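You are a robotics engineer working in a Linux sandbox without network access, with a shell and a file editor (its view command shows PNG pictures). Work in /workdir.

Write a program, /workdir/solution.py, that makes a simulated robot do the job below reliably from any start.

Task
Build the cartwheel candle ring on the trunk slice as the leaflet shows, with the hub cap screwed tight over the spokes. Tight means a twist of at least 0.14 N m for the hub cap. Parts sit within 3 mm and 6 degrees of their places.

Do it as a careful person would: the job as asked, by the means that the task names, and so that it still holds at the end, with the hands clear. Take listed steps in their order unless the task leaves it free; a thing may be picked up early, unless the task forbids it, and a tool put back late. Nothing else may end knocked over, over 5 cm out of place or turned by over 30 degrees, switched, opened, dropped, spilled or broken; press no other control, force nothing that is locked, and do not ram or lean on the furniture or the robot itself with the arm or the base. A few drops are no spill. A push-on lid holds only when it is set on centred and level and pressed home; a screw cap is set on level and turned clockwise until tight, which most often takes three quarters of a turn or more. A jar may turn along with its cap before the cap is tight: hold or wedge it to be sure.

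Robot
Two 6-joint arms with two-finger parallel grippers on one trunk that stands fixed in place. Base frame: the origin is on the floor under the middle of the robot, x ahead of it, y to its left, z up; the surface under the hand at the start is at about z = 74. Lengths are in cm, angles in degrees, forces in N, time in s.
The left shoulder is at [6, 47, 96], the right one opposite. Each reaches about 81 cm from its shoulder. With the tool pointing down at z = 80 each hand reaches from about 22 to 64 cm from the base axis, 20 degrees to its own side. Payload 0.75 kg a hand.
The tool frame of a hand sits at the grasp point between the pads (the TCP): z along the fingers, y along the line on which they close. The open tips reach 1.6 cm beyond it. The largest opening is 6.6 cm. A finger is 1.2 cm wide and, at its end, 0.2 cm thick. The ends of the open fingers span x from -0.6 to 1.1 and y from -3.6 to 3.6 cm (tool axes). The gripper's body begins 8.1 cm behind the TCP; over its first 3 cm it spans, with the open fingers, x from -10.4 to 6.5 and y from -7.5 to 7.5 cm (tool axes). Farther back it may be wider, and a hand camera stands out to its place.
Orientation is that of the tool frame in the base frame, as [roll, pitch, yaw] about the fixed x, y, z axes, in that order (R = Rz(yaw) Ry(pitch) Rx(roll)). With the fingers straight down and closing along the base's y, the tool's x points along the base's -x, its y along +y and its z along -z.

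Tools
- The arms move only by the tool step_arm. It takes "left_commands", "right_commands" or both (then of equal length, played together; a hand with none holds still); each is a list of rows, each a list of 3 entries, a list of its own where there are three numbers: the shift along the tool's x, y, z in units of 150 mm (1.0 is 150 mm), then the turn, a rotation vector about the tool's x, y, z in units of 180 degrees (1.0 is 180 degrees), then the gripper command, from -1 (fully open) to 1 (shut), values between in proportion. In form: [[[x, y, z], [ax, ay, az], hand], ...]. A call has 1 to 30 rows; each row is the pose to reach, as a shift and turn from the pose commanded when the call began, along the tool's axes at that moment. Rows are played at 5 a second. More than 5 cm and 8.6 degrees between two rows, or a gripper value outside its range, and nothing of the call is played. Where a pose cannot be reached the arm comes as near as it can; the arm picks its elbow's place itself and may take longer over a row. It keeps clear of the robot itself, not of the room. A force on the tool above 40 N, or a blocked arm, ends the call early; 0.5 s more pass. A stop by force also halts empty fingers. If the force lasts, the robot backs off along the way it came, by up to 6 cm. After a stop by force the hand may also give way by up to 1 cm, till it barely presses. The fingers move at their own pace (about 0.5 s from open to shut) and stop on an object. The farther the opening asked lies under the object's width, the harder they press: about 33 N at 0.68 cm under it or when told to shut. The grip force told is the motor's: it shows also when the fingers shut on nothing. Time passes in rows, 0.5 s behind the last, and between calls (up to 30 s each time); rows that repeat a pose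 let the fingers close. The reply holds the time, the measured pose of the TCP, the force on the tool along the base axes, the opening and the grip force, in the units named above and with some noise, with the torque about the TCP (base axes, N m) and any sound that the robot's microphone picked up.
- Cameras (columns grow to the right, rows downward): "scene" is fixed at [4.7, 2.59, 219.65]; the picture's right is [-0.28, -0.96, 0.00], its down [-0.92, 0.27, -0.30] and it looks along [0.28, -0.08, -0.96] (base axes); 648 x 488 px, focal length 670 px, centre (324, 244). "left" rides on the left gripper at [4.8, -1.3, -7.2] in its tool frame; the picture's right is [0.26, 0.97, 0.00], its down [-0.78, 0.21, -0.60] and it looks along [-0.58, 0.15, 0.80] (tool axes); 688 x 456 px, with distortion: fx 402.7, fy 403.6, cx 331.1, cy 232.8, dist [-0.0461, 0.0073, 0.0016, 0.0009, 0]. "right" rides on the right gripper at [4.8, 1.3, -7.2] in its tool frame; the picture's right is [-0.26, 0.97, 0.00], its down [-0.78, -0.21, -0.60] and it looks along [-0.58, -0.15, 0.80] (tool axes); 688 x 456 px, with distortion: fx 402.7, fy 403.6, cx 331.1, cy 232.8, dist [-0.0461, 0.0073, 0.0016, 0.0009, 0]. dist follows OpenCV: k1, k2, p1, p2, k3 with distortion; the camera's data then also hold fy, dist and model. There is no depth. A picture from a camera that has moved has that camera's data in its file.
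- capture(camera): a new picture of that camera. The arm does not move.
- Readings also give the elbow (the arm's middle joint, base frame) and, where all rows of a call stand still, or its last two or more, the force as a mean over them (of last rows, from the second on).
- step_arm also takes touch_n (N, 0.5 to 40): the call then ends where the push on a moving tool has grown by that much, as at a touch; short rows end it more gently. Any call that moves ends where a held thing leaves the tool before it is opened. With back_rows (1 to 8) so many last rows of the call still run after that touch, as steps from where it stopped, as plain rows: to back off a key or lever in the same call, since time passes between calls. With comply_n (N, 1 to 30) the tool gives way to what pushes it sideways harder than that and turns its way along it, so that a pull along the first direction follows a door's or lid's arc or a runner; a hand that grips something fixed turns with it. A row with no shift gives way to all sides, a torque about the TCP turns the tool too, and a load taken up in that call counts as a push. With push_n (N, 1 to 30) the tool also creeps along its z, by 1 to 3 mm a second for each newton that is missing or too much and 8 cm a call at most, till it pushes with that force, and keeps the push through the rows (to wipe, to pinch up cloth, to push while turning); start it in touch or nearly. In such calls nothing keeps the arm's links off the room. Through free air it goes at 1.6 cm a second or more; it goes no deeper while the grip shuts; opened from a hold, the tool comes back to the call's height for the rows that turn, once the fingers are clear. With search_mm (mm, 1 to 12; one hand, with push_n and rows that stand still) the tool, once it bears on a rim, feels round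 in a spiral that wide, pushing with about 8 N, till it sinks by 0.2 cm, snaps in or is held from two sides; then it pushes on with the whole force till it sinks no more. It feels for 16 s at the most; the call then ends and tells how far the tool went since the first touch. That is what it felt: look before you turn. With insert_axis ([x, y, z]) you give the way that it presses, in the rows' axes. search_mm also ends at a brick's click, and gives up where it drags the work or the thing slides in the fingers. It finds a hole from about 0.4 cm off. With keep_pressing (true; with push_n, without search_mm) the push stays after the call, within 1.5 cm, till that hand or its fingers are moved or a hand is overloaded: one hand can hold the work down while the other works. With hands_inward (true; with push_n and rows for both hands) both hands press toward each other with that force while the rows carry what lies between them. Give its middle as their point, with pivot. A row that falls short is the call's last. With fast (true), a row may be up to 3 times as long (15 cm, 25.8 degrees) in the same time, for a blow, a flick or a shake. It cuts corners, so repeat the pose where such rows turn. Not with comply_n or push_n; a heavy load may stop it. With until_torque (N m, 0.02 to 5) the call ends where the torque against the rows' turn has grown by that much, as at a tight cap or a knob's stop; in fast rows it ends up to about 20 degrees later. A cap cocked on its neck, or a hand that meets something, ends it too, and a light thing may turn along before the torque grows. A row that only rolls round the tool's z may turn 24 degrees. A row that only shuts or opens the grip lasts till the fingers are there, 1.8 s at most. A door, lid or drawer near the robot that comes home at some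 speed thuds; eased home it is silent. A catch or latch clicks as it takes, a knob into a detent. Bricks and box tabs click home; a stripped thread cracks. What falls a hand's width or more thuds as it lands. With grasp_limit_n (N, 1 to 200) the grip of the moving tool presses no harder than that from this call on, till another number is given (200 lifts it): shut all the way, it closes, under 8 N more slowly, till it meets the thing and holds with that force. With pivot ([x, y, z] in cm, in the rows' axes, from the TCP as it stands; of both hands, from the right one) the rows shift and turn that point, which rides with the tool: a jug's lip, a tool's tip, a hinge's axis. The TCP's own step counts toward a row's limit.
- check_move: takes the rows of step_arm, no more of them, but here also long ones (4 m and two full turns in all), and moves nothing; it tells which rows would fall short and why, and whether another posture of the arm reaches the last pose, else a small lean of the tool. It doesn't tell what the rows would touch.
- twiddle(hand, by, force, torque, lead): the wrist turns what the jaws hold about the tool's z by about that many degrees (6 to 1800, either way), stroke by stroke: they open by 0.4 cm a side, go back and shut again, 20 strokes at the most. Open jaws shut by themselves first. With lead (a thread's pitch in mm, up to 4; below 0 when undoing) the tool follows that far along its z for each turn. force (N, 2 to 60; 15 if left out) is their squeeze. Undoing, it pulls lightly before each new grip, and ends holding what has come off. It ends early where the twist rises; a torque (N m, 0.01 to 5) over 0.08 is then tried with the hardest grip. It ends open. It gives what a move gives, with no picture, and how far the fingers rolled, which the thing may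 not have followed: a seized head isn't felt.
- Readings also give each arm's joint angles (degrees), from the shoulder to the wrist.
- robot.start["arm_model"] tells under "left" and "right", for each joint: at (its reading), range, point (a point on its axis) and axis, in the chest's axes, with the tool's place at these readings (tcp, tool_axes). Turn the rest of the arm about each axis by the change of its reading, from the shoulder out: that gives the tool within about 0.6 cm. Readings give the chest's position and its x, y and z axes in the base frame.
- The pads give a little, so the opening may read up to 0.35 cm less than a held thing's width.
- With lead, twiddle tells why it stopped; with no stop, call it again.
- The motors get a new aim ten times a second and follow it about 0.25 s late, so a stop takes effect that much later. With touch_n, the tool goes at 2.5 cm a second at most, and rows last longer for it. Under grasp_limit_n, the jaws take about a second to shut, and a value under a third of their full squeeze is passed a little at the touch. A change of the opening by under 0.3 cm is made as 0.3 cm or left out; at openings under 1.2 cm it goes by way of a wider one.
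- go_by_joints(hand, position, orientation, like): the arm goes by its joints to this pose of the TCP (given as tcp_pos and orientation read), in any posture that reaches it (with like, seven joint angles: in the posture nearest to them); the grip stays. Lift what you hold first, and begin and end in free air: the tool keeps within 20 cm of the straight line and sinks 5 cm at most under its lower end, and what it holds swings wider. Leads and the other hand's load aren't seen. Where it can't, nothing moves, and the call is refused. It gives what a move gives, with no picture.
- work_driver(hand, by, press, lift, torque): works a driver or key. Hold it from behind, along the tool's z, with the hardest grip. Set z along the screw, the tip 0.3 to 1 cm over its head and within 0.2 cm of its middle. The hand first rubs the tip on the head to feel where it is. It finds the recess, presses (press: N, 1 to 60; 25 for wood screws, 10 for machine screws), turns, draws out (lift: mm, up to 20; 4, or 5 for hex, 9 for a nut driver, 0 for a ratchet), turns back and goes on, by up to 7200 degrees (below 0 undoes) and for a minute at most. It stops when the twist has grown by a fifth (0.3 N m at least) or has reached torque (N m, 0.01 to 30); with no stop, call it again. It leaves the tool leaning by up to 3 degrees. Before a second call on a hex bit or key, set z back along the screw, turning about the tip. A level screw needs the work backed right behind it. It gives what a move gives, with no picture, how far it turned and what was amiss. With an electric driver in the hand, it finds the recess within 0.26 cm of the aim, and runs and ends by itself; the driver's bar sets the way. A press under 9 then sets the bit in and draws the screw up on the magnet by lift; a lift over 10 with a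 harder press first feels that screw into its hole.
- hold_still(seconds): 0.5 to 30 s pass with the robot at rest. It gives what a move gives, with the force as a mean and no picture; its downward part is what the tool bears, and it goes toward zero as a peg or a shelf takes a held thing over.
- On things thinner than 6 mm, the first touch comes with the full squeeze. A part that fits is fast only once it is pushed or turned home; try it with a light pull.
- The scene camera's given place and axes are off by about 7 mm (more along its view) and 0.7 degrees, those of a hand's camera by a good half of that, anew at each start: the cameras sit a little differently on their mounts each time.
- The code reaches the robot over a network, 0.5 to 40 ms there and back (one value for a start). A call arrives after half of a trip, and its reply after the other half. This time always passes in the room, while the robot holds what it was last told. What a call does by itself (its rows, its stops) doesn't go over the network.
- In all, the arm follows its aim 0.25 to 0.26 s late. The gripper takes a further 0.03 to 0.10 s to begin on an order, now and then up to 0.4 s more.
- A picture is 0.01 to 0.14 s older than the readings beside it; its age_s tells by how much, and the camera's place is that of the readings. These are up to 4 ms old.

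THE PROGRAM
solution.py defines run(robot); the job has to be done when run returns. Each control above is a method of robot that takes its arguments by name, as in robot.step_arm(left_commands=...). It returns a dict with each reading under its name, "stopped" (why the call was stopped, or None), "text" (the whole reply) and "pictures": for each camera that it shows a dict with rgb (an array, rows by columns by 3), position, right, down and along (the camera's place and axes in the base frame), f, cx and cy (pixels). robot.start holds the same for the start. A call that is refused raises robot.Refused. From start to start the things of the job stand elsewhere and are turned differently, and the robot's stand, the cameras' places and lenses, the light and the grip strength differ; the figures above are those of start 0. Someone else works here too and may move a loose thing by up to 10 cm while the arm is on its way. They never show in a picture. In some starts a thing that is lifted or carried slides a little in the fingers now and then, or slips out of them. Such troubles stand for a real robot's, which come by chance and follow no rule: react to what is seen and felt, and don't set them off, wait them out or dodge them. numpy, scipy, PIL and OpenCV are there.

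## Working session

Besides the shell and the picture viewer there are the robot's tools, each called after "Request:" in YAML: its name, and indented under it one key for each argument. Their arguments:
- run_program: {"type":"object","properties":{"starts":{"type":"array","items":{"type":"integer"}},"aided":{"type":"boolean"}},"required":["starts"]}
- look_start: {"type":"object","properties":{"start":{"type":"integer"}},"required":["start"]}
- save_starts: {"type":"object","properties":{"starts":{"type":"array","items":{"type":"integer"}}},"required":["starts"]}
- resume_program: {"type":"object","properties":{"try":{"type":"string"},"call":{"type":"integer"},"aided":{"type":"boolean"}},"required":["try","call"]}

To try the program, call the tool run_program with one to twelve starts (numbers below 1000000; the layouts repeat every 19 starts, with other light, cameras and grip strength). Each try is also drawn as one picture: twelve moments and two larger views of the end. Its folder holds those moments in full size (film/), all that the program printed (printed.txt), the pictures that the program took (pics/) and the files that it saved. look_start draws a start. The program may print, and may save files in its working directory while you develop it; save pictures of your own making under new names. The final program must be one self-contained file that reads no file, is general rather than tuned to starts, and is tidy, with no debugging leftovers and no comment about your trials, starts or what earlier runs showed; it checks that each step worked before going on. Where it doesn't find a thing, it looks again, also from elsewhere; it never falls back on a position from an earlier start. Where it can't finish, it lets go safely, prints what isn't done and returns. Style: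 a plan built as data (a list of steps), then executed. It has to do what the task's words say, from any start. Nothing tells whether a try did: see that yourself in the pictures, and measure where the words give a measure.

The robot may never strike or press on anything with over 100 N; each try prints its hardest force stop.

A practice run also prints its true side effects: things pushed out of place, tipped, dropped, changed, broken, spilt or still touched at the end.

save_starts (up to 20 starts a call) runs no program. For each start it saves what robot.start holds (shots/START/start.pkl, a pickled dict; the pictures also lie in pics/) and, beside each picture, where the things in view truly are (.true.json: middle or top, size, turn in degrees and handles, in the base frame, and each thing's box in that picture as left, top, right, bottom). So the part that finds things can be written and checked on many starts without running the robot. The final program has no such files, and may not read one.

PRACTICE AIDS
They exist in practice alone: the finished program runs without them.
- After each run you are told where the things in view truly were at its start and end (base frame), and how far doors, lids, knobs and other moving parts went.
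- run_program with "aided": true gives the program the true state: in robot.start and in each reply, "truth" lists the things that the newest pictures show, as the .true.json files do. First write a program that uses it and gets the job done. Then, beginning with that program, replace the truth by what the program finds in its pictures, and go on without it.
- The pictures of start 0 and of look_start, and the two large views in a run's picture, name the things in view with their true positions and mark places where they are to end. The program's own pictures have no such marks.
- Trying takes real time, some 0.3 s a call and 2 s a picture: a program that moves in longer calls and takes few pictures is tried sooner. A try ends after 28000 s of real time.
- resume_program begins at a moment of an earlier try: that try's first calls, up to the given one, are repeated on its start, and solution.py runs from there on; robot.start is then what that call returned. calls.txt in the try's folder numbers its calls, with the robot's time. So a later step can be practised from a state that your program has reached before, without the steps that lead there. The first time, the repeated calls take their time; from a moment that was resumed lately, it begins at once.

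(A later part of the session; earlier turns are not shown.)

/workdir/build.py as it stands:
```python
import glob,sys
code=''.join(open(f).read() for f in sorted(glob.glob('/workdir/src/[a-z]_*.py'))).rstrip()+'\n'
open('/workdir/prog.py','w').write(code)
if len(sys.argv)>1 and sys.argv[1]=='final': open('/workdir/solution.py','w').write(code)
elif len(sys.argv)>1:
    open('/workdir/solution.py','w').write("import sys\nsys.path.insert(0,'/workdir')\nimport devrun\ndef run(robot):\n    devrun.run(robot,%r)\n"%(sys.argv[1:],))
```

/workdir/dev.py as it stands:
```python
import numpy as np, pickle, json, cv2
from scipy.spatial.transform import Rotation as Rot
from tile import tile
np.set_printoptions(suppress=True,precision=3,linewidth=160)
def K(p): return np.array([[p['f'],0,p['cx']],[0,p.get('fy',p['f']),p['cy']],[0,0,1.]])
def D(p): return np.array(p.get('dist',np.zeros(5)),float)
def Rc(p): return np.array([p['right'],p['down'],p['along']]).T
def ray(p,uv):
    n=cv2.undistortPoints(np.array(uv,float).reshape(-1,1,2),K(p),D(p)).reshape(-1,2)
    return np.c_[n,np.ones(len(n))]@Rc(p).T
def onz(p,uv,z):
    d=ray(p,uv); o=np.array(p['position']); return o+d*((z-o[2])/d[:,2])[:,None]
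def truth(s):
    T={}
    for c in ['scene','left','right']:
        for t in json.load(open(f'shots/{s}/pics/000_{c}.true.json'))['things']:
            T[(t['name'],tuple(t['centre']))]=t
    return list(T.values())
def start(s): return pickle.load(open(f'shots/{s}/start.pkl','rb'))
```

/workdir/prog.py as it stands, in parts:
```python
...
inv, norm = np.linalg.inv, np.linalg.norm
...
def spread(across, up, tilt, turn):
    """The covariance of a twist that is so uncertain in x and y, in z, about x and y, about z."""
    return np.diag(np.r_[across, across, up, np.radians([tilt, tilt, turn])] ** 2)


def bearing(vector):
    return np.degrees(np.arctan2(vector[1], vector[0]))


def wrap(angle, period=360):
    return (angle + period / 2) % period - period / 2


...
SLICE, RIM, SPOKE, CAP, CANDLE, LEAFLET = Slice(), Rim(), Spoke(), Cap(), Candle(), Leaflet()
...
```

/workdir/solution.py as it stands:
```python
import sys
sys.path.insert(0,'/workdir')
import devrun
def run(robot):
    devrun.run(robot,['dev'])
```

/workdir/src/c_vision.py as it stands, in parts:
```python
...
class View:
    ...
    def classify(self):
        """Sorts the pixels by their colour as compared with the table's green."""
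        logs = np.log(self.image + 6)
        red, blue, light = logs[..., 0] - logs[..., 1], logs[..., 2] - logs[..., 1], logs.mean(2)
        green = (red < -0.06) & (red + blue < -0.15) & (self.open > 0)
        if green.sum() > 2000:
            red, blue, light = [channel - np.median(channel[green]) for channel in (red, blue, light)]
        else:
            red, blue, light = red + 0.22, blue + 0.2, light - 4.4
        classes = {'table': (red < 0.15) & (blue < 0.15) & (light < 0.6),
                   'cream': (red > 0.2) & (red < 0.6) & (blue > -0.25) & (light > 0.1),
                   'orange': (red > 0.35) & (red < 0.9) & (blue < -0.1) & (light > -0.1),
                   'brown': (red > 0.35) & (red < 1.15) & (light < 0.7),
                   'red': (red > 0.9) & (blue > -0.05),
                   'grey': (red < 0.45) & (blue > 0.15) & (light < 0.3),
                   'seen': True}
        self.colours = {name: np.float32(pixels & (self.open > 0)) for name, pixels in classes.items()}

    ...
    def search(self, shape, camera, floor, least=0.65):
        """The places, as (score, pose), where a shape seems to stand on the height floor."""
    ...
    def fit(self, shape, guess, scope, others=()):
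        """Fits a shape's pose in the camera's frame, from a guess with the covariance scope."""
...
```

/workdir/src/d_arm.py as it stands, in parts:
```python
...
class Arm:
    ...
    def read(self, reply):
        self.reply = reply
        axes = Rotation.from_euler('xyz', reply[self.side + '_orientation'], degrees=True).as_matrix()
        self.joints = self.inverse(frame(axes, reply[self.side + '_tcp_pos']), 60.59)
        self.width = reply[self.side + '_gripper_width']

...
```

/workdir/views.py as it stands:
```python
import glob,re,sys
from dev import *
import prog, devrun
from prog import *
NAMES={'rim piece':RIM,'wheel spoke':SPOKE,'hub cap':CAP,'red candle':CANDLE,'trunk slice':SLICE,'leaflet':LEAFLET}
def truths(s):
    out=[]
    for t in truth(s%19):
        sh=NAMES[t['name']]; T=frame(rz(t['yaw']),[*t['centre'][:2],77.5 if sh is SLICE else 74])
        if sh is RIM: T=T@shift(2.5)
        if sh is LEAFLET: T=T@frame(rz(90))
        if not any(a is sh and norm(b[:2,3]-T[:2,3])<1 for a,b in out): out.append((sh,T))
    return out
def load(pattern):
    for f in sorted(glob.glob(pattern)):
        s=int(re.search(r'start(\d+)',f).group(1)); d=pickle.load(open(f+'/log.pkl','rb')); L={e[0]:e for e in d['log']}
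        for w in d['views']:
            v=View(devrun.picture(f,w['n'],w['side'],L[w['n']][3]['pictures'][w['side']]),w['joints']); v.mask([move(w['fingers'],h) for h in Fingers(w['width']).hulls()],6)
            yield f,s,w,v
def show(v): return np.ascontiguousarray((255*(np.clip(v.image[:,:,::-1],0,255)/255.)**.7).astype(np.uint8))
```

```bash
cd /workdir && python3 - <<'E'
p='src/c_vision.py'; s=open(p).read()
a=s.index("        logs = np.log(self.image + 6)"); b=s.index("        self.colours = {name: np.float32")
s=s[:a]+"""        logs = np.log(self.image + 6)
        tones = np.dstack([logs[..., 0] - logs[..., 1], logs[..., 2] - logs[..., 1], logs.mean(2)])
        samples, green = tones[::4, ::4][self.open[::4, ::4] > 0], np.array([-0.15, -0.2, 4.4])
        for window in (0.14, 0.08):
            near = samples[(norm(samples[:, :2] - green[:2], axis=1) < window) & (samples[:, 2] > 3.4)]
            green = np.median(near, 0) if len(near) > 200 else green
        red, blue, light = np.moveaxis(tones - green, 2, 0)
        classes = {'table': (abs(red) < 0.12) & (abs(blue + 0.05) < 0.15) & (light < 0.5),
                   'cream': (abs(red - 0.28) < 0.11) & (abs(blue) < 0.13) & (light > -0.5),
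                   'orange': (red > 0.36) & (blue < -0.11) & (red + blue < 0.42),
                   'brown': (red + blue > 0.4) & (abs(red - 0.7) < 0.3),
                   'red': (red > 0.95) & (blue > -0.2),
                   'grey': (red < 0.36) & (blue > 0.08) & (light < 0.3),
                   'seen': True}
"""+s[b:]
open(p,'w').write(s)
E
python3 build.py && cat > tmp/t.py <<'E'
import sys,time; sys.path.insert(0,'.')
from views import *
from collections import defaultdict
TP=defaultdict(list); FP=defaultdict(list); cnt=defaultdict(int); t0=time.time(); n=0; ims=[]
for f,s,w,v in load('runs/0[01][09]_start*'):
    n+=1; C=w['camera']; TT=truths(s)
    for sh in(RIM,SPOKE,CAP,CANDLE,LEAFLET):
        for sc,T in v.search(sh,C,w['table'],.5):
            if sh is LEAFLET:
                print('leaf',s,w['n'],round(sc,2),T[:2,3],round(bearing(T[:,0])),[(b[:2,3],round(bearing(b[:,0]))) for a,b in TT if a is sh]); continue
            ft=v.fit(sh,inv(C)@T,spread(.35,.2,.3,2.5)); T=C@ft.pose
            k=min([(norm(b[:2,3]-T[:2,3]),i) for i,(a,b) in enumerate(TT) if a is sh])
            dy=abs(wrap(bearing(T[:,0])-bearing(TT[k[1]][1][:,0]),180)) if sh in(RIM,SPOKE) else 0
            if k[0]<1.3 and dy<6: TP[sh.name].append((sc,ft.score,ft.support,k[0],dy,T[2,3]-w['table'])); cnt[s,k[1]]+=1
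            else: FP[sh.name].append((s,w['n'],round(sc,2),round(ft.score,2),round(ft.support),T[:2,3].round(),round(k[0],1),round(dy)))
print((time.time()-t0)/n)
for k in TP:
    print(k,len(TP[k])); print(np.percentile(TP[k],[0,5,25,50,95,100],axis=0).T)
    for e in sorted(FP[k],key=lambda e:-e[2]*e[3])[:12]: print('   FP',*e)
    print('   nFP',len(FP[k]))
for s in sorted({k[0] for k in cnt}): print(s,[(a.name[:3],cnt[s,i]) for i,(a,b) in enumerate(truths(s)) if a not in(SLICE,LEAFLET)])
E
python3 tmp/t.py 2>&1 | sed 's/np.float64//g'
```

```text
leaf 17 20 0.51 [64.8  0.4] -15 []
leaf 17 20 0.5 [ 60.8 -15.2] -6 []
leaf 17 26 0.53 [82. -6.] -21 []
leaf 17 26 0.51 [80.  -6.4] -21 []
leaf 17 26 0.51 [81.2 -8. ] -18 []
leaf 17 26 0.5 [77.6 -6. ] 0 []
leaf 17 30 0.9 [91.6 -2.8] 0 []
leaf 17 30 0.86 [89.6 -2. ] 0 []
leaf 17 30 0.79 [91.2  4.4] 3 []
leaf 17 30 0.76 [90.8  1.6] 3 []
leaf 17 30 0.64 [90.8 10. ] -3 []
leaf 17 30 0.62 [89.6 14. ] 0 []
leaf 17 30 0.62 [90.4  8. ] 6 []
leaf 17 47 0.56 [64.4 -4.8] 24 []
leaf 17 47 0.53 [61.6  0.4] 21 []
leaf 17 47 0.51 [58.8  0.8] 24 []
leaf 17 55 0.6 [ 64.8 -16. ] 6 []
leaf 17 55 0.58 [ 64.4 -13.6] -6 []
leaf 17 55 0.58 [62.8 -6.4] -21 []
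leaf 17 55 0.58 [66.8 -2. ] 0 []
leaf 17 55 0.57 [83.2 -2.8] 21 []
leaf 17 55 0.56 [84.4 -6. ] 21 []
leaf 17 55 0.55 [ 60.8 -12.8] -21 []
leaf 17 55 0.55 [66.4 -6.4] -24 []
leaf 17 55 0.54 [79.6 -1.2] -9 []
leaf 17 55 0.52 [ 71.2 -22. ] -21 []
leaf 17 55 0.51 [60.4  0. ] 24 []
leaf 17 55 0.51 [76.  -3.2] 0 []
leaf 17 55 0.51 [79.2 -7.6] 18 []
leaf 17 55 0.5 [75.6 -0.8] 12 []
leaf 17 55 0.5 [ 87.2 -12.8] 18 []
leaf 17 57 0.89 [90.4 -3.2] 0 []
leaf 17 57 0.84 [89.6 -8.8] -3 []
leaf 17 57 0.79 [90.4  0. ] -3 []
leaf 17 57 0.79 [ 90.4 -11.6] 0 []
leaf 17 57 0.68 [90.8  3.6] 0 []
leaf 17 57 0.65 [ 89.2 -20. ] -3 []
leaf 17 57 0.65 [ 88.4 -22. ] 0 []
leaf 17 57 0.65 [82.8 -3.2] 24 []
leaf 17 57 0.62 [61.6  0. ] 21 []
leaf 17 57 0.61 [90.4  6.8] 0 []
leaf 17 57 0.6 [86.  -6.4] -21 []
leaf 17 57 0.58 [57.6  0.8] 21 []
leaf 17 57 0.58 [61.6 -6.4] 15 []
leaf 17 57 0.58 [62.8 -4.8] 21 []
leaf 17 57 0.54 [ 76.4 -13.6] -24 []
leaf 17 57 0.54 [94.4  3.2] -18 []
leaf 17 57 0.53 [ 63.6 -13.2] 24 []
leaf 17 57 0.5 [64.  -8.4] 21 []
leaf 104 24 0.64 [55.6  2.4] -6 []
leaf 104 24 0.63 [57.2  0.4] -3 []
leaf 104 24 0.57 [ 54.4 -13.6] 6 []
leaf 104 24 0.5 [51.2  2. ] 18 []
leaf 104 30 0.54 [79.6 -6.4] -24 []
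leaf 104 49 0.58 [ 52.  -10.8] -24 []
leaf 104 49 0.54 [ 55.2 -10.4] -24 []
leaf 104 49 0.53 [52.8 -6.4] -12 []
leaf 104 49 0.53 [56.8 -4.8] -3 []
leaf 104 51 0.56 [61.2 -2.4] 24 []
leaf 104 51 0.56 [58.   3.6] 24 []
leaf 104 51 0.56 [60.  0.] 15 []
leaf 104 51 0.55 [52.4  4.4] 21 []
leaf 104 51 0.54 [58.  -2.8] 9 []
leaf 104 51 0.54 [58.8 -8.4] 12 []
leaf 104 51 0.54 [54.8  3.2] 24 []
leaf 104 51 0.53 [60.8 -6.8] 18 []
leaf 104 51 0.53 [ 58.4 -11.2] 21 []
leaf 104 51 0.52 [62.8 -5.6] 21 []
leaf 104 57 0.73 [ 85.2 -18. ] 0 []
leaf 104 57 0.71 [ 84.8 -10.8] 3 []
leaf 104 59 0.81 [85.2 -8. ] 0 []
leaf 104 59 0.79 [ 85.2 -13.6] 0 []
leaf 104 59 0.73 [ 85.6 -21.2] 3 []
leaf 104 59 0.67 [ 85.2 -24. ] 0 []
leaf 104 59 0.59 [58.8 -6. ] -24 []
leaf 104 59 0.54 [ 68.  -10.4] -24 []
leaf 104 59 0.54 [70.  -9.6] -21 []
leaf 104 59 0.54 [70.8 -4.4] 0 []
leaf 104 59 0.51 [61.2 -2.4] -24 []
leaf 104 61 0.95 [85.2 -7.6] 0 []
leaf 104 61 0.91 [ 85.2 -10.8] 0 []
leaf 104 61 0.89 [85.2 -4. ] 0 []
leaf 104 61 0.89 [ 85.6 -18. ] 3 []
leaf 104 61 0.87 [84.8 -0.4] 0 []
leaf 104 61 0.85 [ 85.2 -13.6] 0 []
leaf 104 61 0.8 [ 85.6 -21.6] 3 []
leaf 104 61 0.69 [ 85.6 -26.4] -3 []
leaf 104 61 0.6 [88.4  7.6] -12 []
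leaf 104 61 0.54 [91.2  8.8] -21 []
leaf 104 61 0.53 [90.8  5.6] -18 []
leaf 104 61 0.52 [ 60.4 -11.6] 18 []
leaf 104 61 0.51 [56.8  3.2] 21 []
leaf 104 61 0.5 [91.6  0. ] -21 []
leaf 143 20 0.65 [54.8 10. ] 24 []
leaf 143 20 0.59 [56.8  4.8] 24 []
leaf 143 20 0.56 [56.4  8. ] 15 []
leaf 143 20 0.54 [57.2 -3.2] 21 []
leaf 143 20 0.52 [58.4  7.6] 9 []
leaf 143 26 0.74 [83.2  9.2] 3 []
leaf 143 26 0.7 [82.8 15.6] 3 []
leaf 143 26 0.69 [82.8  6.8] 0 []
leaf 143 26 0.69 [82.4 23.2] 3 []
leaf 143 26 0.69 [82.8 19.2] 3 []
leaf 143 26 0.68 [82.  13.2] 3 []
leaf 143 26 0.65 [78.8  8. ] -15 []
leaf 143 26 0.64 [82.4 25.6] 3 []
leaf 143 26 0.63 [76.   7.2] -24 []
leaf 143 26 0.55 [82.4 -4.4] -3 []
leaf 143 26 0.54 [67.6 11.6] 24 []
leaf 143 26 0.54 [68.   9.6] 15 []
leaf 143 26 0.53 [70.   5.2] 0 []
leaf 143 26 0.51 [73.2  1.2] -15 []
leaf 143 30 0.91 [82.4 16.4] 3 []
leaf 143 30 0.88 [81.6 14.4] 3 []
leaf 143 30 0.82 [82.  10.8] 3 []
leaf 143 30 0.78 [82.8  6. ] 0 []
leaf 143 30 0.76 [82.8 22.4] 0 []
leaf 143 45 0.62 [54.  -0.8] -12 []
leaf 143 45 0.57 [55.2  4.4] -9 []
leaf 143 45 0.52 [54.8 13.6] -9 []
leaf 143 49 0.62 [ 37.6 -80.8] 0 []
leaf 143 49 0.62 [ 40.4 -83.6] -18 []
leaf 143 49 0.54 [ 43.6 -67.6] -18 []
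leaf 143 49 0.52 [ 56.8 -60.8] 21 []
leaf 143 49 0.52 [ 58.8 -62. ] 21 []
leaf 143 49 0.51 [ 54.4 -62.4] 12 []
leaf 143 49 0.5 [ 49.6 -66.4] -12 []
leaf 143 51 0.62 [ 50.4 -83.2] -15 []
leaf 143 51 0.61 [ 48.4 -80.4] -3 []
leaf 143 51 0.55 [ 64.4 -69.6] -24 []
leaf 143 51 0.53 [ 72.4 -62. ] 18 []
leaf 143 51 0.53 [ 50.8 -67.6] -12 []
leaf 143 51 0.53 [ 68.4 -69.6] -24 []
leaf 143 51 0.52 [ 26.8 -82. ] -24 []
leaf 143 51 0.51 [ 26.4 -84. ] -24 []
leaf 143 51 0.51 [ 67.6 -66.4] -24 []
leaf 143 51 0.51 [ 56.  -69.2] -24 []
leaf 143 55 0.67 [77.2  7.6] 15 []
leaf 143 55 0.65 [74.8  8. ] 24 []
leaf 143 55 0.65 [80.4  6. ] 3 []
leaf 143 55 0.63 [80.8 -0.8] 0 []
leaf 143 55 0.6 [79.2  2.4] 24 []
leaf 143 55 0.57 [ 81.2 -10.4] 3 []
leaf 143 55 0.57 [67.6 -2.4] -24 []
leaf 143 55 0.55 [81.2 -5.6] 9 []
leaf 143 55 0.54 [63.6 -6.8] -24 []
leaf 143 57 0.51 [100.8   4. ] -6 []
leaf 143 61 0.61 [ 74.8 -77.6] 18 []
leaf 143 61 0.61 [ 79.2 -83.6] -18 []
leaf 143 61 0.6 [ 54.8 -84. ] -21 []
leaf 143 61 0.6 [ 52.  -80.8] 0 []
leaf 143 61 0.5 [ 70. -62.] 18 []
leaf 186 20 0.58 [48.4 10.4] 6 [(array([74.9,  5. ]), 0)]
leaf 186 20 0.57 [48.4  5.2] 15 [(array([74.9,  5. ]), 0)]
leaf 186 20 0.55 [51.2  2. ] 12 [(array([74.9,  5. ]), 0)]
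leaf 186 20 0.54 [50.  0.] 12 [(array([74.9,  5. ]), 0)]
leaf 186 20 0.54 [50.   7.2] 24 [(array([74.9,  5. ]), 0)]
leaf 186 20 0.53 [46. 12.] 0 [(array([74.9,  5. ]), 0)]
leaf 186 20 0.51 [43.2 11.6] 18 [(array([74.9,  5. ]), 0)]
leaf 186 20 0.5 [46.4 -3.6] 6 [(array([74.9,  5. ]), 0)]
leaf 186 26 1.0 [74.4  5.6] 0 [(array([74.9,  5. ]), 0)]
leaf 186 26 0.89 [74.4  8.8] 0 [(array([74.9,  5. ]), 0)]
leaf 186 26 0.87 [74.4  0.4] 0 [(array([74.9,  5. ]), 0)]
leaf 186 26 0.84 [74.4 15.6] 0 [(array([74.9,  5. ]), 0)]
leaf 186 26 0.8 [74.4 12.4] 0 [(array([74.9,  5. ]), 0)]
leaf 186 26 0.8 [74.4 -3.2] 0 [(array([74.9,  5. ]), 0)]
leaf 186 26 0.72 [74.4 20.8] 0 [(array([74.9,  5. ]), 0)]
leaf 186 26 0.64 [74.4 -8.4] 0 [(array([74.9,  5. ]), 0)]
leaf 186 26 0.6 [71.2  3.6] -24 [(array([74.9,  5. ]), 0)]
leaf 186 26 0.59 [71.6  7.2] -21 [(array([74.9,  5. ]), 0)]
leaf 186 30 0.53 [91.2 23.2] 18 [(array([74.9,  5. ]), 0)]
leaf 186 30 0.52 [86.8 17.2] 21 [(array([74.9,  5. ]), 0)]
leaf 186 30 0.52 [86.4 22.4] 18 [(array([74.9,  5. ]), 0)]
leaf 186 30 0.52 [87.6 20. ] 12 [(array([74.9,  5. ]), 0)]
leaf 186 30 0.52 [89.2 21.2] 12 [(array([74.9,  5. ]), 0)]
leaf 186 30 0.52 [84.8 25.2] 15 [(array([74.9,  5. ]), 0)]
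leaf 186 30 0.52 [86.8 27.2] 24 [(array([74.9,  5. ]), 0)]
leaf 186 30 0.52 [88.8 26.8] 18 [(array([74.9,  5. ]), 0)]
leaf 186 30 0.51 [90.4  6. ] -12 [(array([74.9,  5. ]), 0)]
leaf 186 45 0.66 [49.2  0.4] 15 [(array([74.9,  5. ]), 0)]
leaf 186 45 0.65 [47.6 -2. ] 15 [(array([74.9,  5. ]), 0)]
leaf 186 45 0.62 [46.8  6. ] 12 [(array([74.9,  5. ]), 0)]
leaf 186 45 0.52 [50.  11.6] -21 [(array([74.9,  5. ]), 0)]
leaf 186 45 0.52 [52.  10.8] -24 [(array([74.9,  5. ]), 0)]
leaf 186 45 0.51 [45.6 12.8] 12 [(array([74.9,  5. ]), 0)]
leaf 186 45 0.51 [47.6 12. ] 6 [(array([74.9,  5. ]), 0)]
leaf 186 45 0.51 [50.  -5.2] 24 [(array([74.9,  5. ]), 0)]
leaf 22 20 0.6 [ 52.  -17.6] -9 []
leaf 22 20 0.6 [54.4 -6.8] -21 []
leaf 22 20 0.6 [52.8 -4.4] -21 []
leaf 22 20 0.59 [ 50.  -18.4] -6 []
leaf 22 20 0.57 [ 55.2 -11.6] -24 []
leaf 22 20 0.55 [ 52.4 -20. ] -21 []
leaf 22 20 0.53 [57.2 -8.4] -21 []
leaf 22 20 0.53 [ 52.  -13.2] -21 []
leaf 22 26 0.73 [77.6 -9.6] 0 []
leaf 22 26 0.55 [79.2  2. ] -3 []
leaf 22 30 0.55 [103.2  -8.8] 9 []
leaf 22 30 0.51 [102.   -0.4] 0 []
leaf 22 30 0.5 [101.2   2. ] 0 []
leaf 22 30 0.5 [93.2 -2.8] 24 []
leaf 22 45 0.54 [50.8 -3.6] 9 []
leaf 22 45 0.54 [ 50.8 -17.6] 3 []
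leaf 22 45 0.51 [55.2 -5.6] -12 []
leaf 22 45 0.51 [ 52.8 -16.4] 6 []
leaf 22 45 0.51 [46.8 -2. ] 18 []
leaf 22 47 0.67 [52.4 -2.8] 24 []
leaf 22 47 0.58 [47.2 -2. ] 21 []
leaf 22 47 0.58 [52.4 -8.4] 24 []
leaf 22 47 0.58 [ 55.6 -12.8] 18 []
leaf 22 47 0.56 [ 56. -10.] 9 []
leaf 22 47 0.56 [48.4 -8.4] 24 []
leaf 22 47 0.56 [ 52.4 -17.2] 15 []
leaf 22 47 0.55 [55.6 -3.6] -15 []
leaf 22 55 0.9 [ 78.8 -10.8] 0 []
leaf 22 55 0.83 [79.6 -5.2] 0 []
leaf 22 55 0.82 [ 79.6 -15.2] 0 []
leaf 22 55 0.75 [ 78.4 -20. ] -3 []
leaf 22 55 0.74 [79.6 -2. ] 0 []
leaf 22 55 0.74 [79.6  4.8] 0 []
leaf 22 55 0.74 [79.6  1.6] 0 []
leaf 22 55 0.69 [ 78.8 -22. ] -3 []
leaf 22 55 0.61 [ 65.6 -15.2] 3 []
leaf 22 55 0.58 [74.4 -6.8] -18 []
leaf 22 55 0.58 [75.6 -4. ] -18 []
leaf 22 55 0.57 [ 65.6 -12.8] -9 []
leaf 22 55 0.55 [ 64.8 -19.6] -12 []
leaf 22 55 0.54 [ 69.6 -10.8] -24 []
leaf 22 55 0.52 [ 62.4 -10.8] 0 []
leaf 22 55 0.51 [44.8 -2.4] 24 []
leaf 22 57 0.71 [78.4 -8. ] 0 []
leaf 22 57 0.69 [ 78.8 -14.4] -3 []
leaf 22 57 0.69 [78.  -4.8] 0 []
leaf 22 57 0.66 [ 78.8 -20.4] -3 []
leaf 22 57 0.54 [ 62.4 -12.8] -6 []
leaf 22 57 0.52 [63.2 -8.8] 9 []
leaf 22 57 0.52 [64.4 -0.8] 3 []
leaf 22 57 0.51 [ 64.8 -10.8] 0 []
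leaf 22 57 0.51 [ 66.  -14.8] 3 []
leaf 22 57 0.51 [ 66.8 -12. ] 12 []
leaf 22 57 0.5 [64.8 -3.6] 24 []
leaf 22 57 0.5 [64.8 -6. ] -9 []
leaf 225 20 0.64 [51.6  7.6] -15 [(array([75.3,  1.4]), 1)]
leaf 225 20 0.62 [50.   1.2] 0 [(array([75.3,  1.4]), 1)]
leaf 225 20 0.55 [51.6 -4.4] 21 [(array([75.3,  1.4]), 1)]
leaf 225 20 0.54 [49.2 -2.4] -9 [(array([75.3,  1.4]), 1)]
leaf 225 20 0.53 [49.6 -6.8] 18 [(array([75.3,  1.4]), 1)]
leaf 225 20 0.52 [54.8 -3.6] 18 [(array([75.3,  1.4]), 1)]
leaf 225 26 0.88 [76.8  2.4] 3 [(array([75.3,  1.4]), 1)]
leaf 225 26 0.72 [76.8  8.8] 0 [(array([75.3,  1.4]), 1)]
leaf 225 26 0.68 [72.8  0.8] -15 [(array([75.3,  1.4]), 1)]
leaf 225 26 0.65 [76.  12.4] 3 [(array([75.3,  1.4]), 1)]
leaf 225 26 0.64 [76.  15.6] 3 [(array([75.3,  1.4]), 1)]
leaf 225 26 0.63 [76.  18.8] 3 [(array([75.3,  1.4]), 1)]
leaf 225 26 0.57 [69.2  0.4] -24 [(array([75.3,  1.4]), 1)]
leaf 225 26 0.54 [77.2 -7.6] 3 [(array([75.3,  1.4]), 1)]
leaf 225 30 0.54 [96.   8.8] 3 [(array([75.3,  1.4]), 1)]
leaf 225 30 0.53 [93.2  6. ] 12 [(array([75.3,  1.4]), 1)]
leaf 225 30 0.53 [89.2  8. ] 18 [(array([75.3,  1.4]), 1)]
leaf 225 30 0.53 [92.8  2. ] -6 [(array([75.3,  1.4]), 1)]
leaf 225 30 0.52 [96.4  4. ] 3 [(array([75.3,  1.4]), 1)]
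leaf 225 30 0.52 [88. 22.] 18 [(array([75.3,  1.4]), 1)]
leaf 225 30 0.51 [84.8 18.4] 18 [(array([75.3,  1.4]), 1)]
leaf 225 30 0.51 [97.2  6.4] 9 [(array([75.3,  1.4]), 1)]
leaf 225 45 0.63 [50.  -0.4] -12 [(array([75.3,  1.4]), 1)]
leaf 225 45 0.63 [48.8 -3.6] -12 [(array([75.3,  1.4]), 1)]
leaf 225 45 0.6 [50.4  3.2] -12 [(array([75.3,  1.4]), 1)]
leaf 225 45 0.56 [50.8 11.2] -21 [(array([75.3,  1.4]), 1)]
leaf 225 45 0.55 [45.6  5.6] 3 [(array([75.3,  1.4]), 1)]
leaf 225 45 0.54 [47.6  6.8] 9 [(array([75.3,  1.4]), 1)]
leaf 225 45 0.52 [52.   8.8] -18 [(array([75.3,  1.4]), 1)]
leaf 225 45 0.52 [54.   7.6] -24 [(array([75.3,  1.4]), 1)]
leaf 225 47 0.55 [54.   2.4] 0 [(array([75.3,  1.4]), 1)]
leaf 225 47 0.54 [52.8  4.8] -3 [(array([75.3,  1.4]), 1)]
leaf 225 47 0.53 [54.4  8.8] 9 [(array([75.3,  1.4]), 1)]
leaf 225 47 0.52 [49.2 -1.2] -12 [(array([75.3,  1.4]), 1)]
leaf 225 47 0.51 [49.6  2. ] -24 [(array([75.3,  1.4]), 1)]
leaf 225 47 0.51 [50.   9.6] 21 [(array([75.3,  1.4]), 1)]
leaf 225 51 0.53 [ 52.8 -68. ] 18 [(array([75.3,  1.4]), 1)]
leaf 225 55 0.82 [75.6  3.6] 3 [(array([75.3,  1.4]), 1)]
leaf 225 55 0.73 [75.6 -1.2] 3 [(array([75.3,  1.4]), 1)]
leaf 225 55 0.73 [75.2  7.2] 0 [(array([75.3,  1.4]), 1)]
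leaf 225 55 0.68 [75.2 10. ] 0 [(array([75.3,  1.4]), 1)]
leaf 225 55 0.68 [72.4  2.8] 18 [(array([75.3,  1.4]), 1)]
leaf 225 55 0.65 [69.6  2.8] 24 [(array([75.3,  1.4]), 1)]
leaf 225 55 0.65 [76.8 -6. ] 0 [(array([75.3,  1.4]), 1)]
leaf 225 55 0.64 [76.8 -9.2] 0 [(array([75.3,  1.4]), 1)]
leaf 225 55 0.63 [69.6  4.8] 21 [(array([75.3,  1.4]), 1)]
leaf 225 55 0.59 [ 76.  -15.2] 3 [(array([75.3,  1.4]), 1)]
leaf 225 55 0.55 [61.6 -4.4] -24 [(array([75.3,  1.4]), 1)]
leaf 225 55 0.53 [62. -8.] -18 [(array([75.3,  1.4]), 1)]
leaf 225 55 0.53 [59.6 -8.4] -24 [(array([75.3,  1.4]), 1)]
leaf 225 55 0.51 [65.2 -1.2] -15 [(array([75.3,  1.4]), 1)]
leaf 225 57 0.53 [94.4  0. ] 0 [(array([75.3,  1.4]), 1)]
leaf 225 57 0.51 [94. -4.] 3 [(array([75.3,  1.4]), 1)]
leaf 64 20 0.59 [ 45.2 -14. ] 18 [(array([75.5, -8.3]), -2)]
leaf 64 20 0.57 [48.  -4.8] -24 [(array([75.5, -8.3]), -2)]
leaf 64 20 0.57 [ 40.8 -14.4] -24 [(array([75.5, -8.3]), -2)]
leaf 64 20 0.56 [ 45.6 -10.8] -18 [(array([75.5, -8.3]), -2)]
leaf 64 20 0.56 [47.2 -7.2] -3 [(array([75.5, -8.3]), -2)]
leaf 64 20 0.56 [ 38.8 -15.2] -24 [(array([75.5, -8.3]), -2)]
leaf 64 20 0.56 [ 43.2 -16.4] 18 [(array([75.5, -8.3]), -2)]
leaf 64 20 0.56 [45.2 -2.4] -18 [(array([75.5, -8.3]), -2)]
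leaf 64 20 0.54 [43.6 -8.8] -12 [(array([75.5, -8.3]), -2)]
leaf 64 20 0.52 [42.4 -0.8] -6 [(array([75.5, -8.3]), -2)]
leaf 64 20 0.52 [49.2  1.6] -15 [(array([75.5, -8.3]), -2)]
leaf 64 20 0.51 [42.  -2.8] 9 [(array([75.5, -8.3]), -2)]
leaf 64 20 0.51 [57.6  4. ] 6 [(array([75.5, -8.3]), -2)]
leaf 64 20 0.5 [53.6  7.6] 21 [(array([75.5, -8.3]), -2)]
leaf 64 26 0.77 [76.  -8.8] 0 [(array([75.5, -8.3]), -2)]
leaf 64 26 0.55 [76.   7.6] 0 [(array([75.5, -8.3]), -2)]
leaf 64 45 0.56 [44.   0.8] 0 [(array([75.5, -8.3]), -2)]
leaf 64 45 0.55 [46.8 -3.2] 15 [(array([75.5, -8.3]), -2)]
leaf 64 45 0.55 [48. -8.] 0 [(array([75.5, -8.3]), -2)]
leaf 64 45 0.54 [44.4 -6.4] -24 [(array([75.5, -8.3]), -2)]
leaf 64 45 0.54 [ 40.8 -14. ] -12 [(array([75.5, -8.3]), -2)]
leaf 64 45 0.54 [ 44.8 -12.4] 6 [(array([75.5, -8.3]), -2)]
leaf 64 45 0.53 [ 44.4 -14.8] 15 [(array([75.5, -8.3]), -2)]
leaf 64 45 0.52 [39.2  1.2] 21 [(array([75.5, -8.3]), -2)]
leaf 64 47 0.56 [47.2 -7.2] -15 [(array([75.5, -8.3]), -2)]
leaf 64 47 0.53 [49.2 -3.6] -18 [(array([75.5, -8.3]), -2)]
leaf 64 47 0.52 [ 43.6 -12. ] -21 [(array([75.5, -8.3]), -2)]
leaf 64 55 0.96 [75.6 -7.6] 0 [(array([75.5, -8.3]), -2)]
leaf 64 55 0.89 [75.6 -4. ] 0 [(array([75.5, -8.3]), -2)]
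leaf 64 55 0.88 [ 75.2 -16. ] 0 [(array([75.5, -8.3]), -2)]
leaf 64 55 0.83 [ 75.2 -18.8] 0 [(array([75.5, -8.3]), -2)]
leaf 64 55 0.77 [ 75.2 -22. ] 0 [(array([75.5, -8.3]), -2)]
leaf 64 55 0.74 [76.8  3.2] -6 [(array([75.5, -8.3]), -2)]
leaf 64 55 0.72 [77.2  6.8] 0 [(array([75.5, -8.3]), -2)]
leaf 64 55 0.7 [77.2 10. ] 0 [(array([75.5, -8.3]), -2)]
leaf 64 55 0.58 [38.   1.6] 24 [(array([75.5, -8.3]), -2)]
leaf 64 55 0.55 [ 57.2 -12.4] -21 [(array([75.5, -8.3]), -2)]
leaf 64 55 0.53 [ 54.4 -18. ] -24 [(array([75.5, -8.3]), -2)]
leaf 64 55 0.51 [ 58.8 -15.2] -12 [(array([75.5, -8.3]), -2)]
leaf 64 55 0.51 [ 54.8 -14.4] -24 [(array([75.5, -8.3]), -2)]
leaf 64 57 0.73 [75.2 -8.4] 0 [(array([75.5, -8.3]), -2)]
leaf 64 57 0.59 [ 75.2 -24. ] 0 [(array([75.5, -8.3]), -2)]
leaf 64 57 0.59 [ 75.2 -15.6] -3 [(array([75.5, -8.3]), -2)]
leaf 64 57 0.58 [ 75.2 -20.8] 0 [(array([75.5, -8.3]), -2)]
leaf 64 57 0.56 [ 74.8 -13.6] 6 [(array([75.5, -8.3]), -2)]
0.3202257132043644
rim piece 72
[[  0.55   0.6    0.8    0.94   1.     1.  ]
 [  0.19   0.35   0.5    0.53   0.62   0.66]
 [ 17.76  46.97  75.64 108.24 156.28 165.07]
 [  0.03   0.11   0.41   0.54   1.16   1.3 ]
 [  0.01   0.06   0.34   0.64   2.95   5.99]
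 [ -0.31  -0.14  -0.08  -0.04   0.08   0.16]]
   FP 143 26 0.96 0.6 143 [49. 39.] 1.4 1
   FP 143 22 0.94 0.61 125 [49. 39.] 1.3 1
   FP 143 24 0.98 0.56 137 [61. 43.] 1.5 1
   FP 143 28 0.99 0.51 113 [61. 43.] 1.5 1
   FP 143 30 0.85 0.53 96 [61. 43.] 1.6 1
   FP 143 22 0.6 0.51 78 [61. 42.] 1.4 1
   FP 22 22 0.75 0.34 39 [66. 29.] 0.7 6
   FP 186 26 0.97 0.24 57 [43. 33.] 1.4 7
   FP 64 22 0.89 0.26 60 [40. 25.] 3.2 14
   FP 186 20 0.88 0.26 44 [42. 36.] 1.5 6
   FP 225 24 0.9 0.25 46 [54. 34.] 1.7 7
   FP 64 22 0.85 0.26 56 [39. 22.] 5.9 27
   nFP 406
candle 66
[[ 0.58  0.69  0.91  1.    1.    1.  ]
 [ 0.32  0.45  0.53  0.58  0.67  0.81]
 [12.18 14.16 27.83 32.53 38.3  42.16]
 [ 0.02  0.13  0.29  0.48  0.94  1.25]
 [ 0.    0.    0.    0.    0.    0.  ]
 [-0.23 -0.13 -0.08 -0.04  0.06  0.11]]
   FP 143 20 0.91 0.61 37 [ 38. -16.] 1.9 0
   FP 143 49 0.75 0.31 10 [ 40. -32.] 2.4 0
   FP 225 53 0.71 0.26 12 [ 72. -24.] 1.6 0
   FP 186 20 0.56 0.25 13 [ 44. -13.] 2.5 0
   FP 225 49 0.75 0.16 9 [ 43. -51.] 5.1 0
   nFP 5
spoke 135
[[ 0.54  0.77  1.    1.    1.    1.  ]
 [ 0.31  0.51  0.56  0.6   0.76  0.81]
 [17.35 33.43 60.18 66.21 85.24 92.73]
 [ 0.1   0.25  0.33  0.5   0.83  1.18]
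 [ 0.01  0.06  0.28  0.5   1.15  3.07]
 [-0.14 -0.06  0.01  0.04  0.11  0.18]]
   FP 17 61 1.0 0.7 57 [ 60. -41.] 2.5 1
   FP 143 20 1.0 0.69 81 [ 47. -14.] 1.9 1
   FP 143 20 1.0 0.64 75 [31. -4.] 1.6 1
   FP 143 20 1.0 0.59 70 [ 35. -25.] 2.1 1
   FP 64 61 1.0 0.51 38 [ 66. -34.] 1.7 1
   FP 17 24 0.78 0.64 49 [35. 24.] 52.3 84
   FP 104 51 0.91 0.54 47 [ 46. -35.] 3.1 0
   FP 22 49 0.81 0.6 29 [ 44. -31.] 1.4 1
   FP 17 59 0.95 0.48 42 [ 68. -29.] 2.4 1
   FP 104 65 0.95 0.48 44 [ 43. -64.] 2.5 0
   FP 225 49 0.93 0.48 40 [ 30. -37.] 1.8 0
   FP 17 24 0.77 0.55 44 [35. 26.] 55.1 84
   nFP 357
hub cap 22
[[ 0.66  0.96  1.    1.    1.    1.  ]
 [ 0.32  0.34  0.38  0.4   0.53  0.67]
 [12.8  14.24 25.05 27.89 33.45 36.97]
 [ 0.1   0.17  0.42  0.62  0.82  0.86]
 [ 0.    0.    0.    0.    0.    0.  ]
 [-0.09 -0.05 -0.02  0.    0.09  0.15]]
   FP 17 22 0.63 0.12 6 [65. 28.] 78.0 0
   FP 104 28 0.58 0.13 6 [70. 20.] 68.1 0
   FP 64 22 0.56 0.13 8 [64. 26.] 70.2 0
   FP 225 22 0.5 0.14 10 [59. 33.] 72.5 0
   FP 64 22 0.56 0.11 8 [16. 26.] 87.2 0
   FP 186 45 0.59 0.1 4 [ 17. -14.] 20.9 0
   FP 104 59 0.69 0.08 3 [ 39. -41.] 1.5 0
   FP 225 45 0.55 0.1 5 [ 17. -12.] 51.1 0
   FP 64 45 0.58 0.09 5 [ 17. -13.] 59.8 0
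   FP 64 20 0.58 0.08 4 [16. 15.] 78.3 0
   FP 64 22 0.53 0.08 6 [17. 22.] 83.2 0
   FP 186 20 0.54 0.07 4 [17. 15.] 48.2 0
   nFP 32
17 [('rim', 5), ('can', 3), ('rim', 4), ('can', 4), ('rim', 3), ('can', 4), ('spo', 6), ('spo', 5), ('spo', 4), ('spo', 4), ('spo', 4), ('spo', 2), ('hub', 2)]
22 [('rim', 4), ('can', 3), ('rim', 4), ('can', 4), ('rim', 3), ('can', 3), ('spo', 4), ('spo', 4), ('spo', 3), ('spo', 4), ('spo', 4), ('spo', 3), ('hub', 5)]
64 [('rim', 3), ('can', 1), ('rim', 4), ('can', 4), ('rim', 5), ('can', 1), ('spo', 3), ('spo', 4), ('spo', 3), ('spo', 3), ('spo', 3), ('spo', 4), ('hub', 3)]
104 [('rim', 5), ('can', 4), ('rim', 5), ('can', 4), ('rim', 5), ('can', 3), ('spo', 4), ('spo', 4), ('spo', 4), ('spo', 4), ('spo', 4), ('spo', 3), ('hub', 1)]
143 [('rim', 3), ('can', 4), ('rim', 1), ('can', 4), ('rim', 0), ('can', 3), ('spo', 3), ('spo', 4), ('spo', 2), ('spo', 2), ('spo', 3), ('spo', 3), ('hub', 5)]
186 [('rim', 1), ('can', 2), ('rim', 2), ('can', 2), ('rim', 5), ('can', 0), ('spo', 0), ('spo', 1), ('spo', 2), ('spo', 3), ('spo', 3), ('spo', 1), ('hub', 1)]
225 [('rim', 3), ('can', 4), ('rim', 4), ('can', 5), ('rim', 3), ('can', 4), ('spo', 1), ('spo', 2), ('spo', 4), ('spo', 4), ('spo', 5), ('spo', 2), ('hub', 5)]
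```

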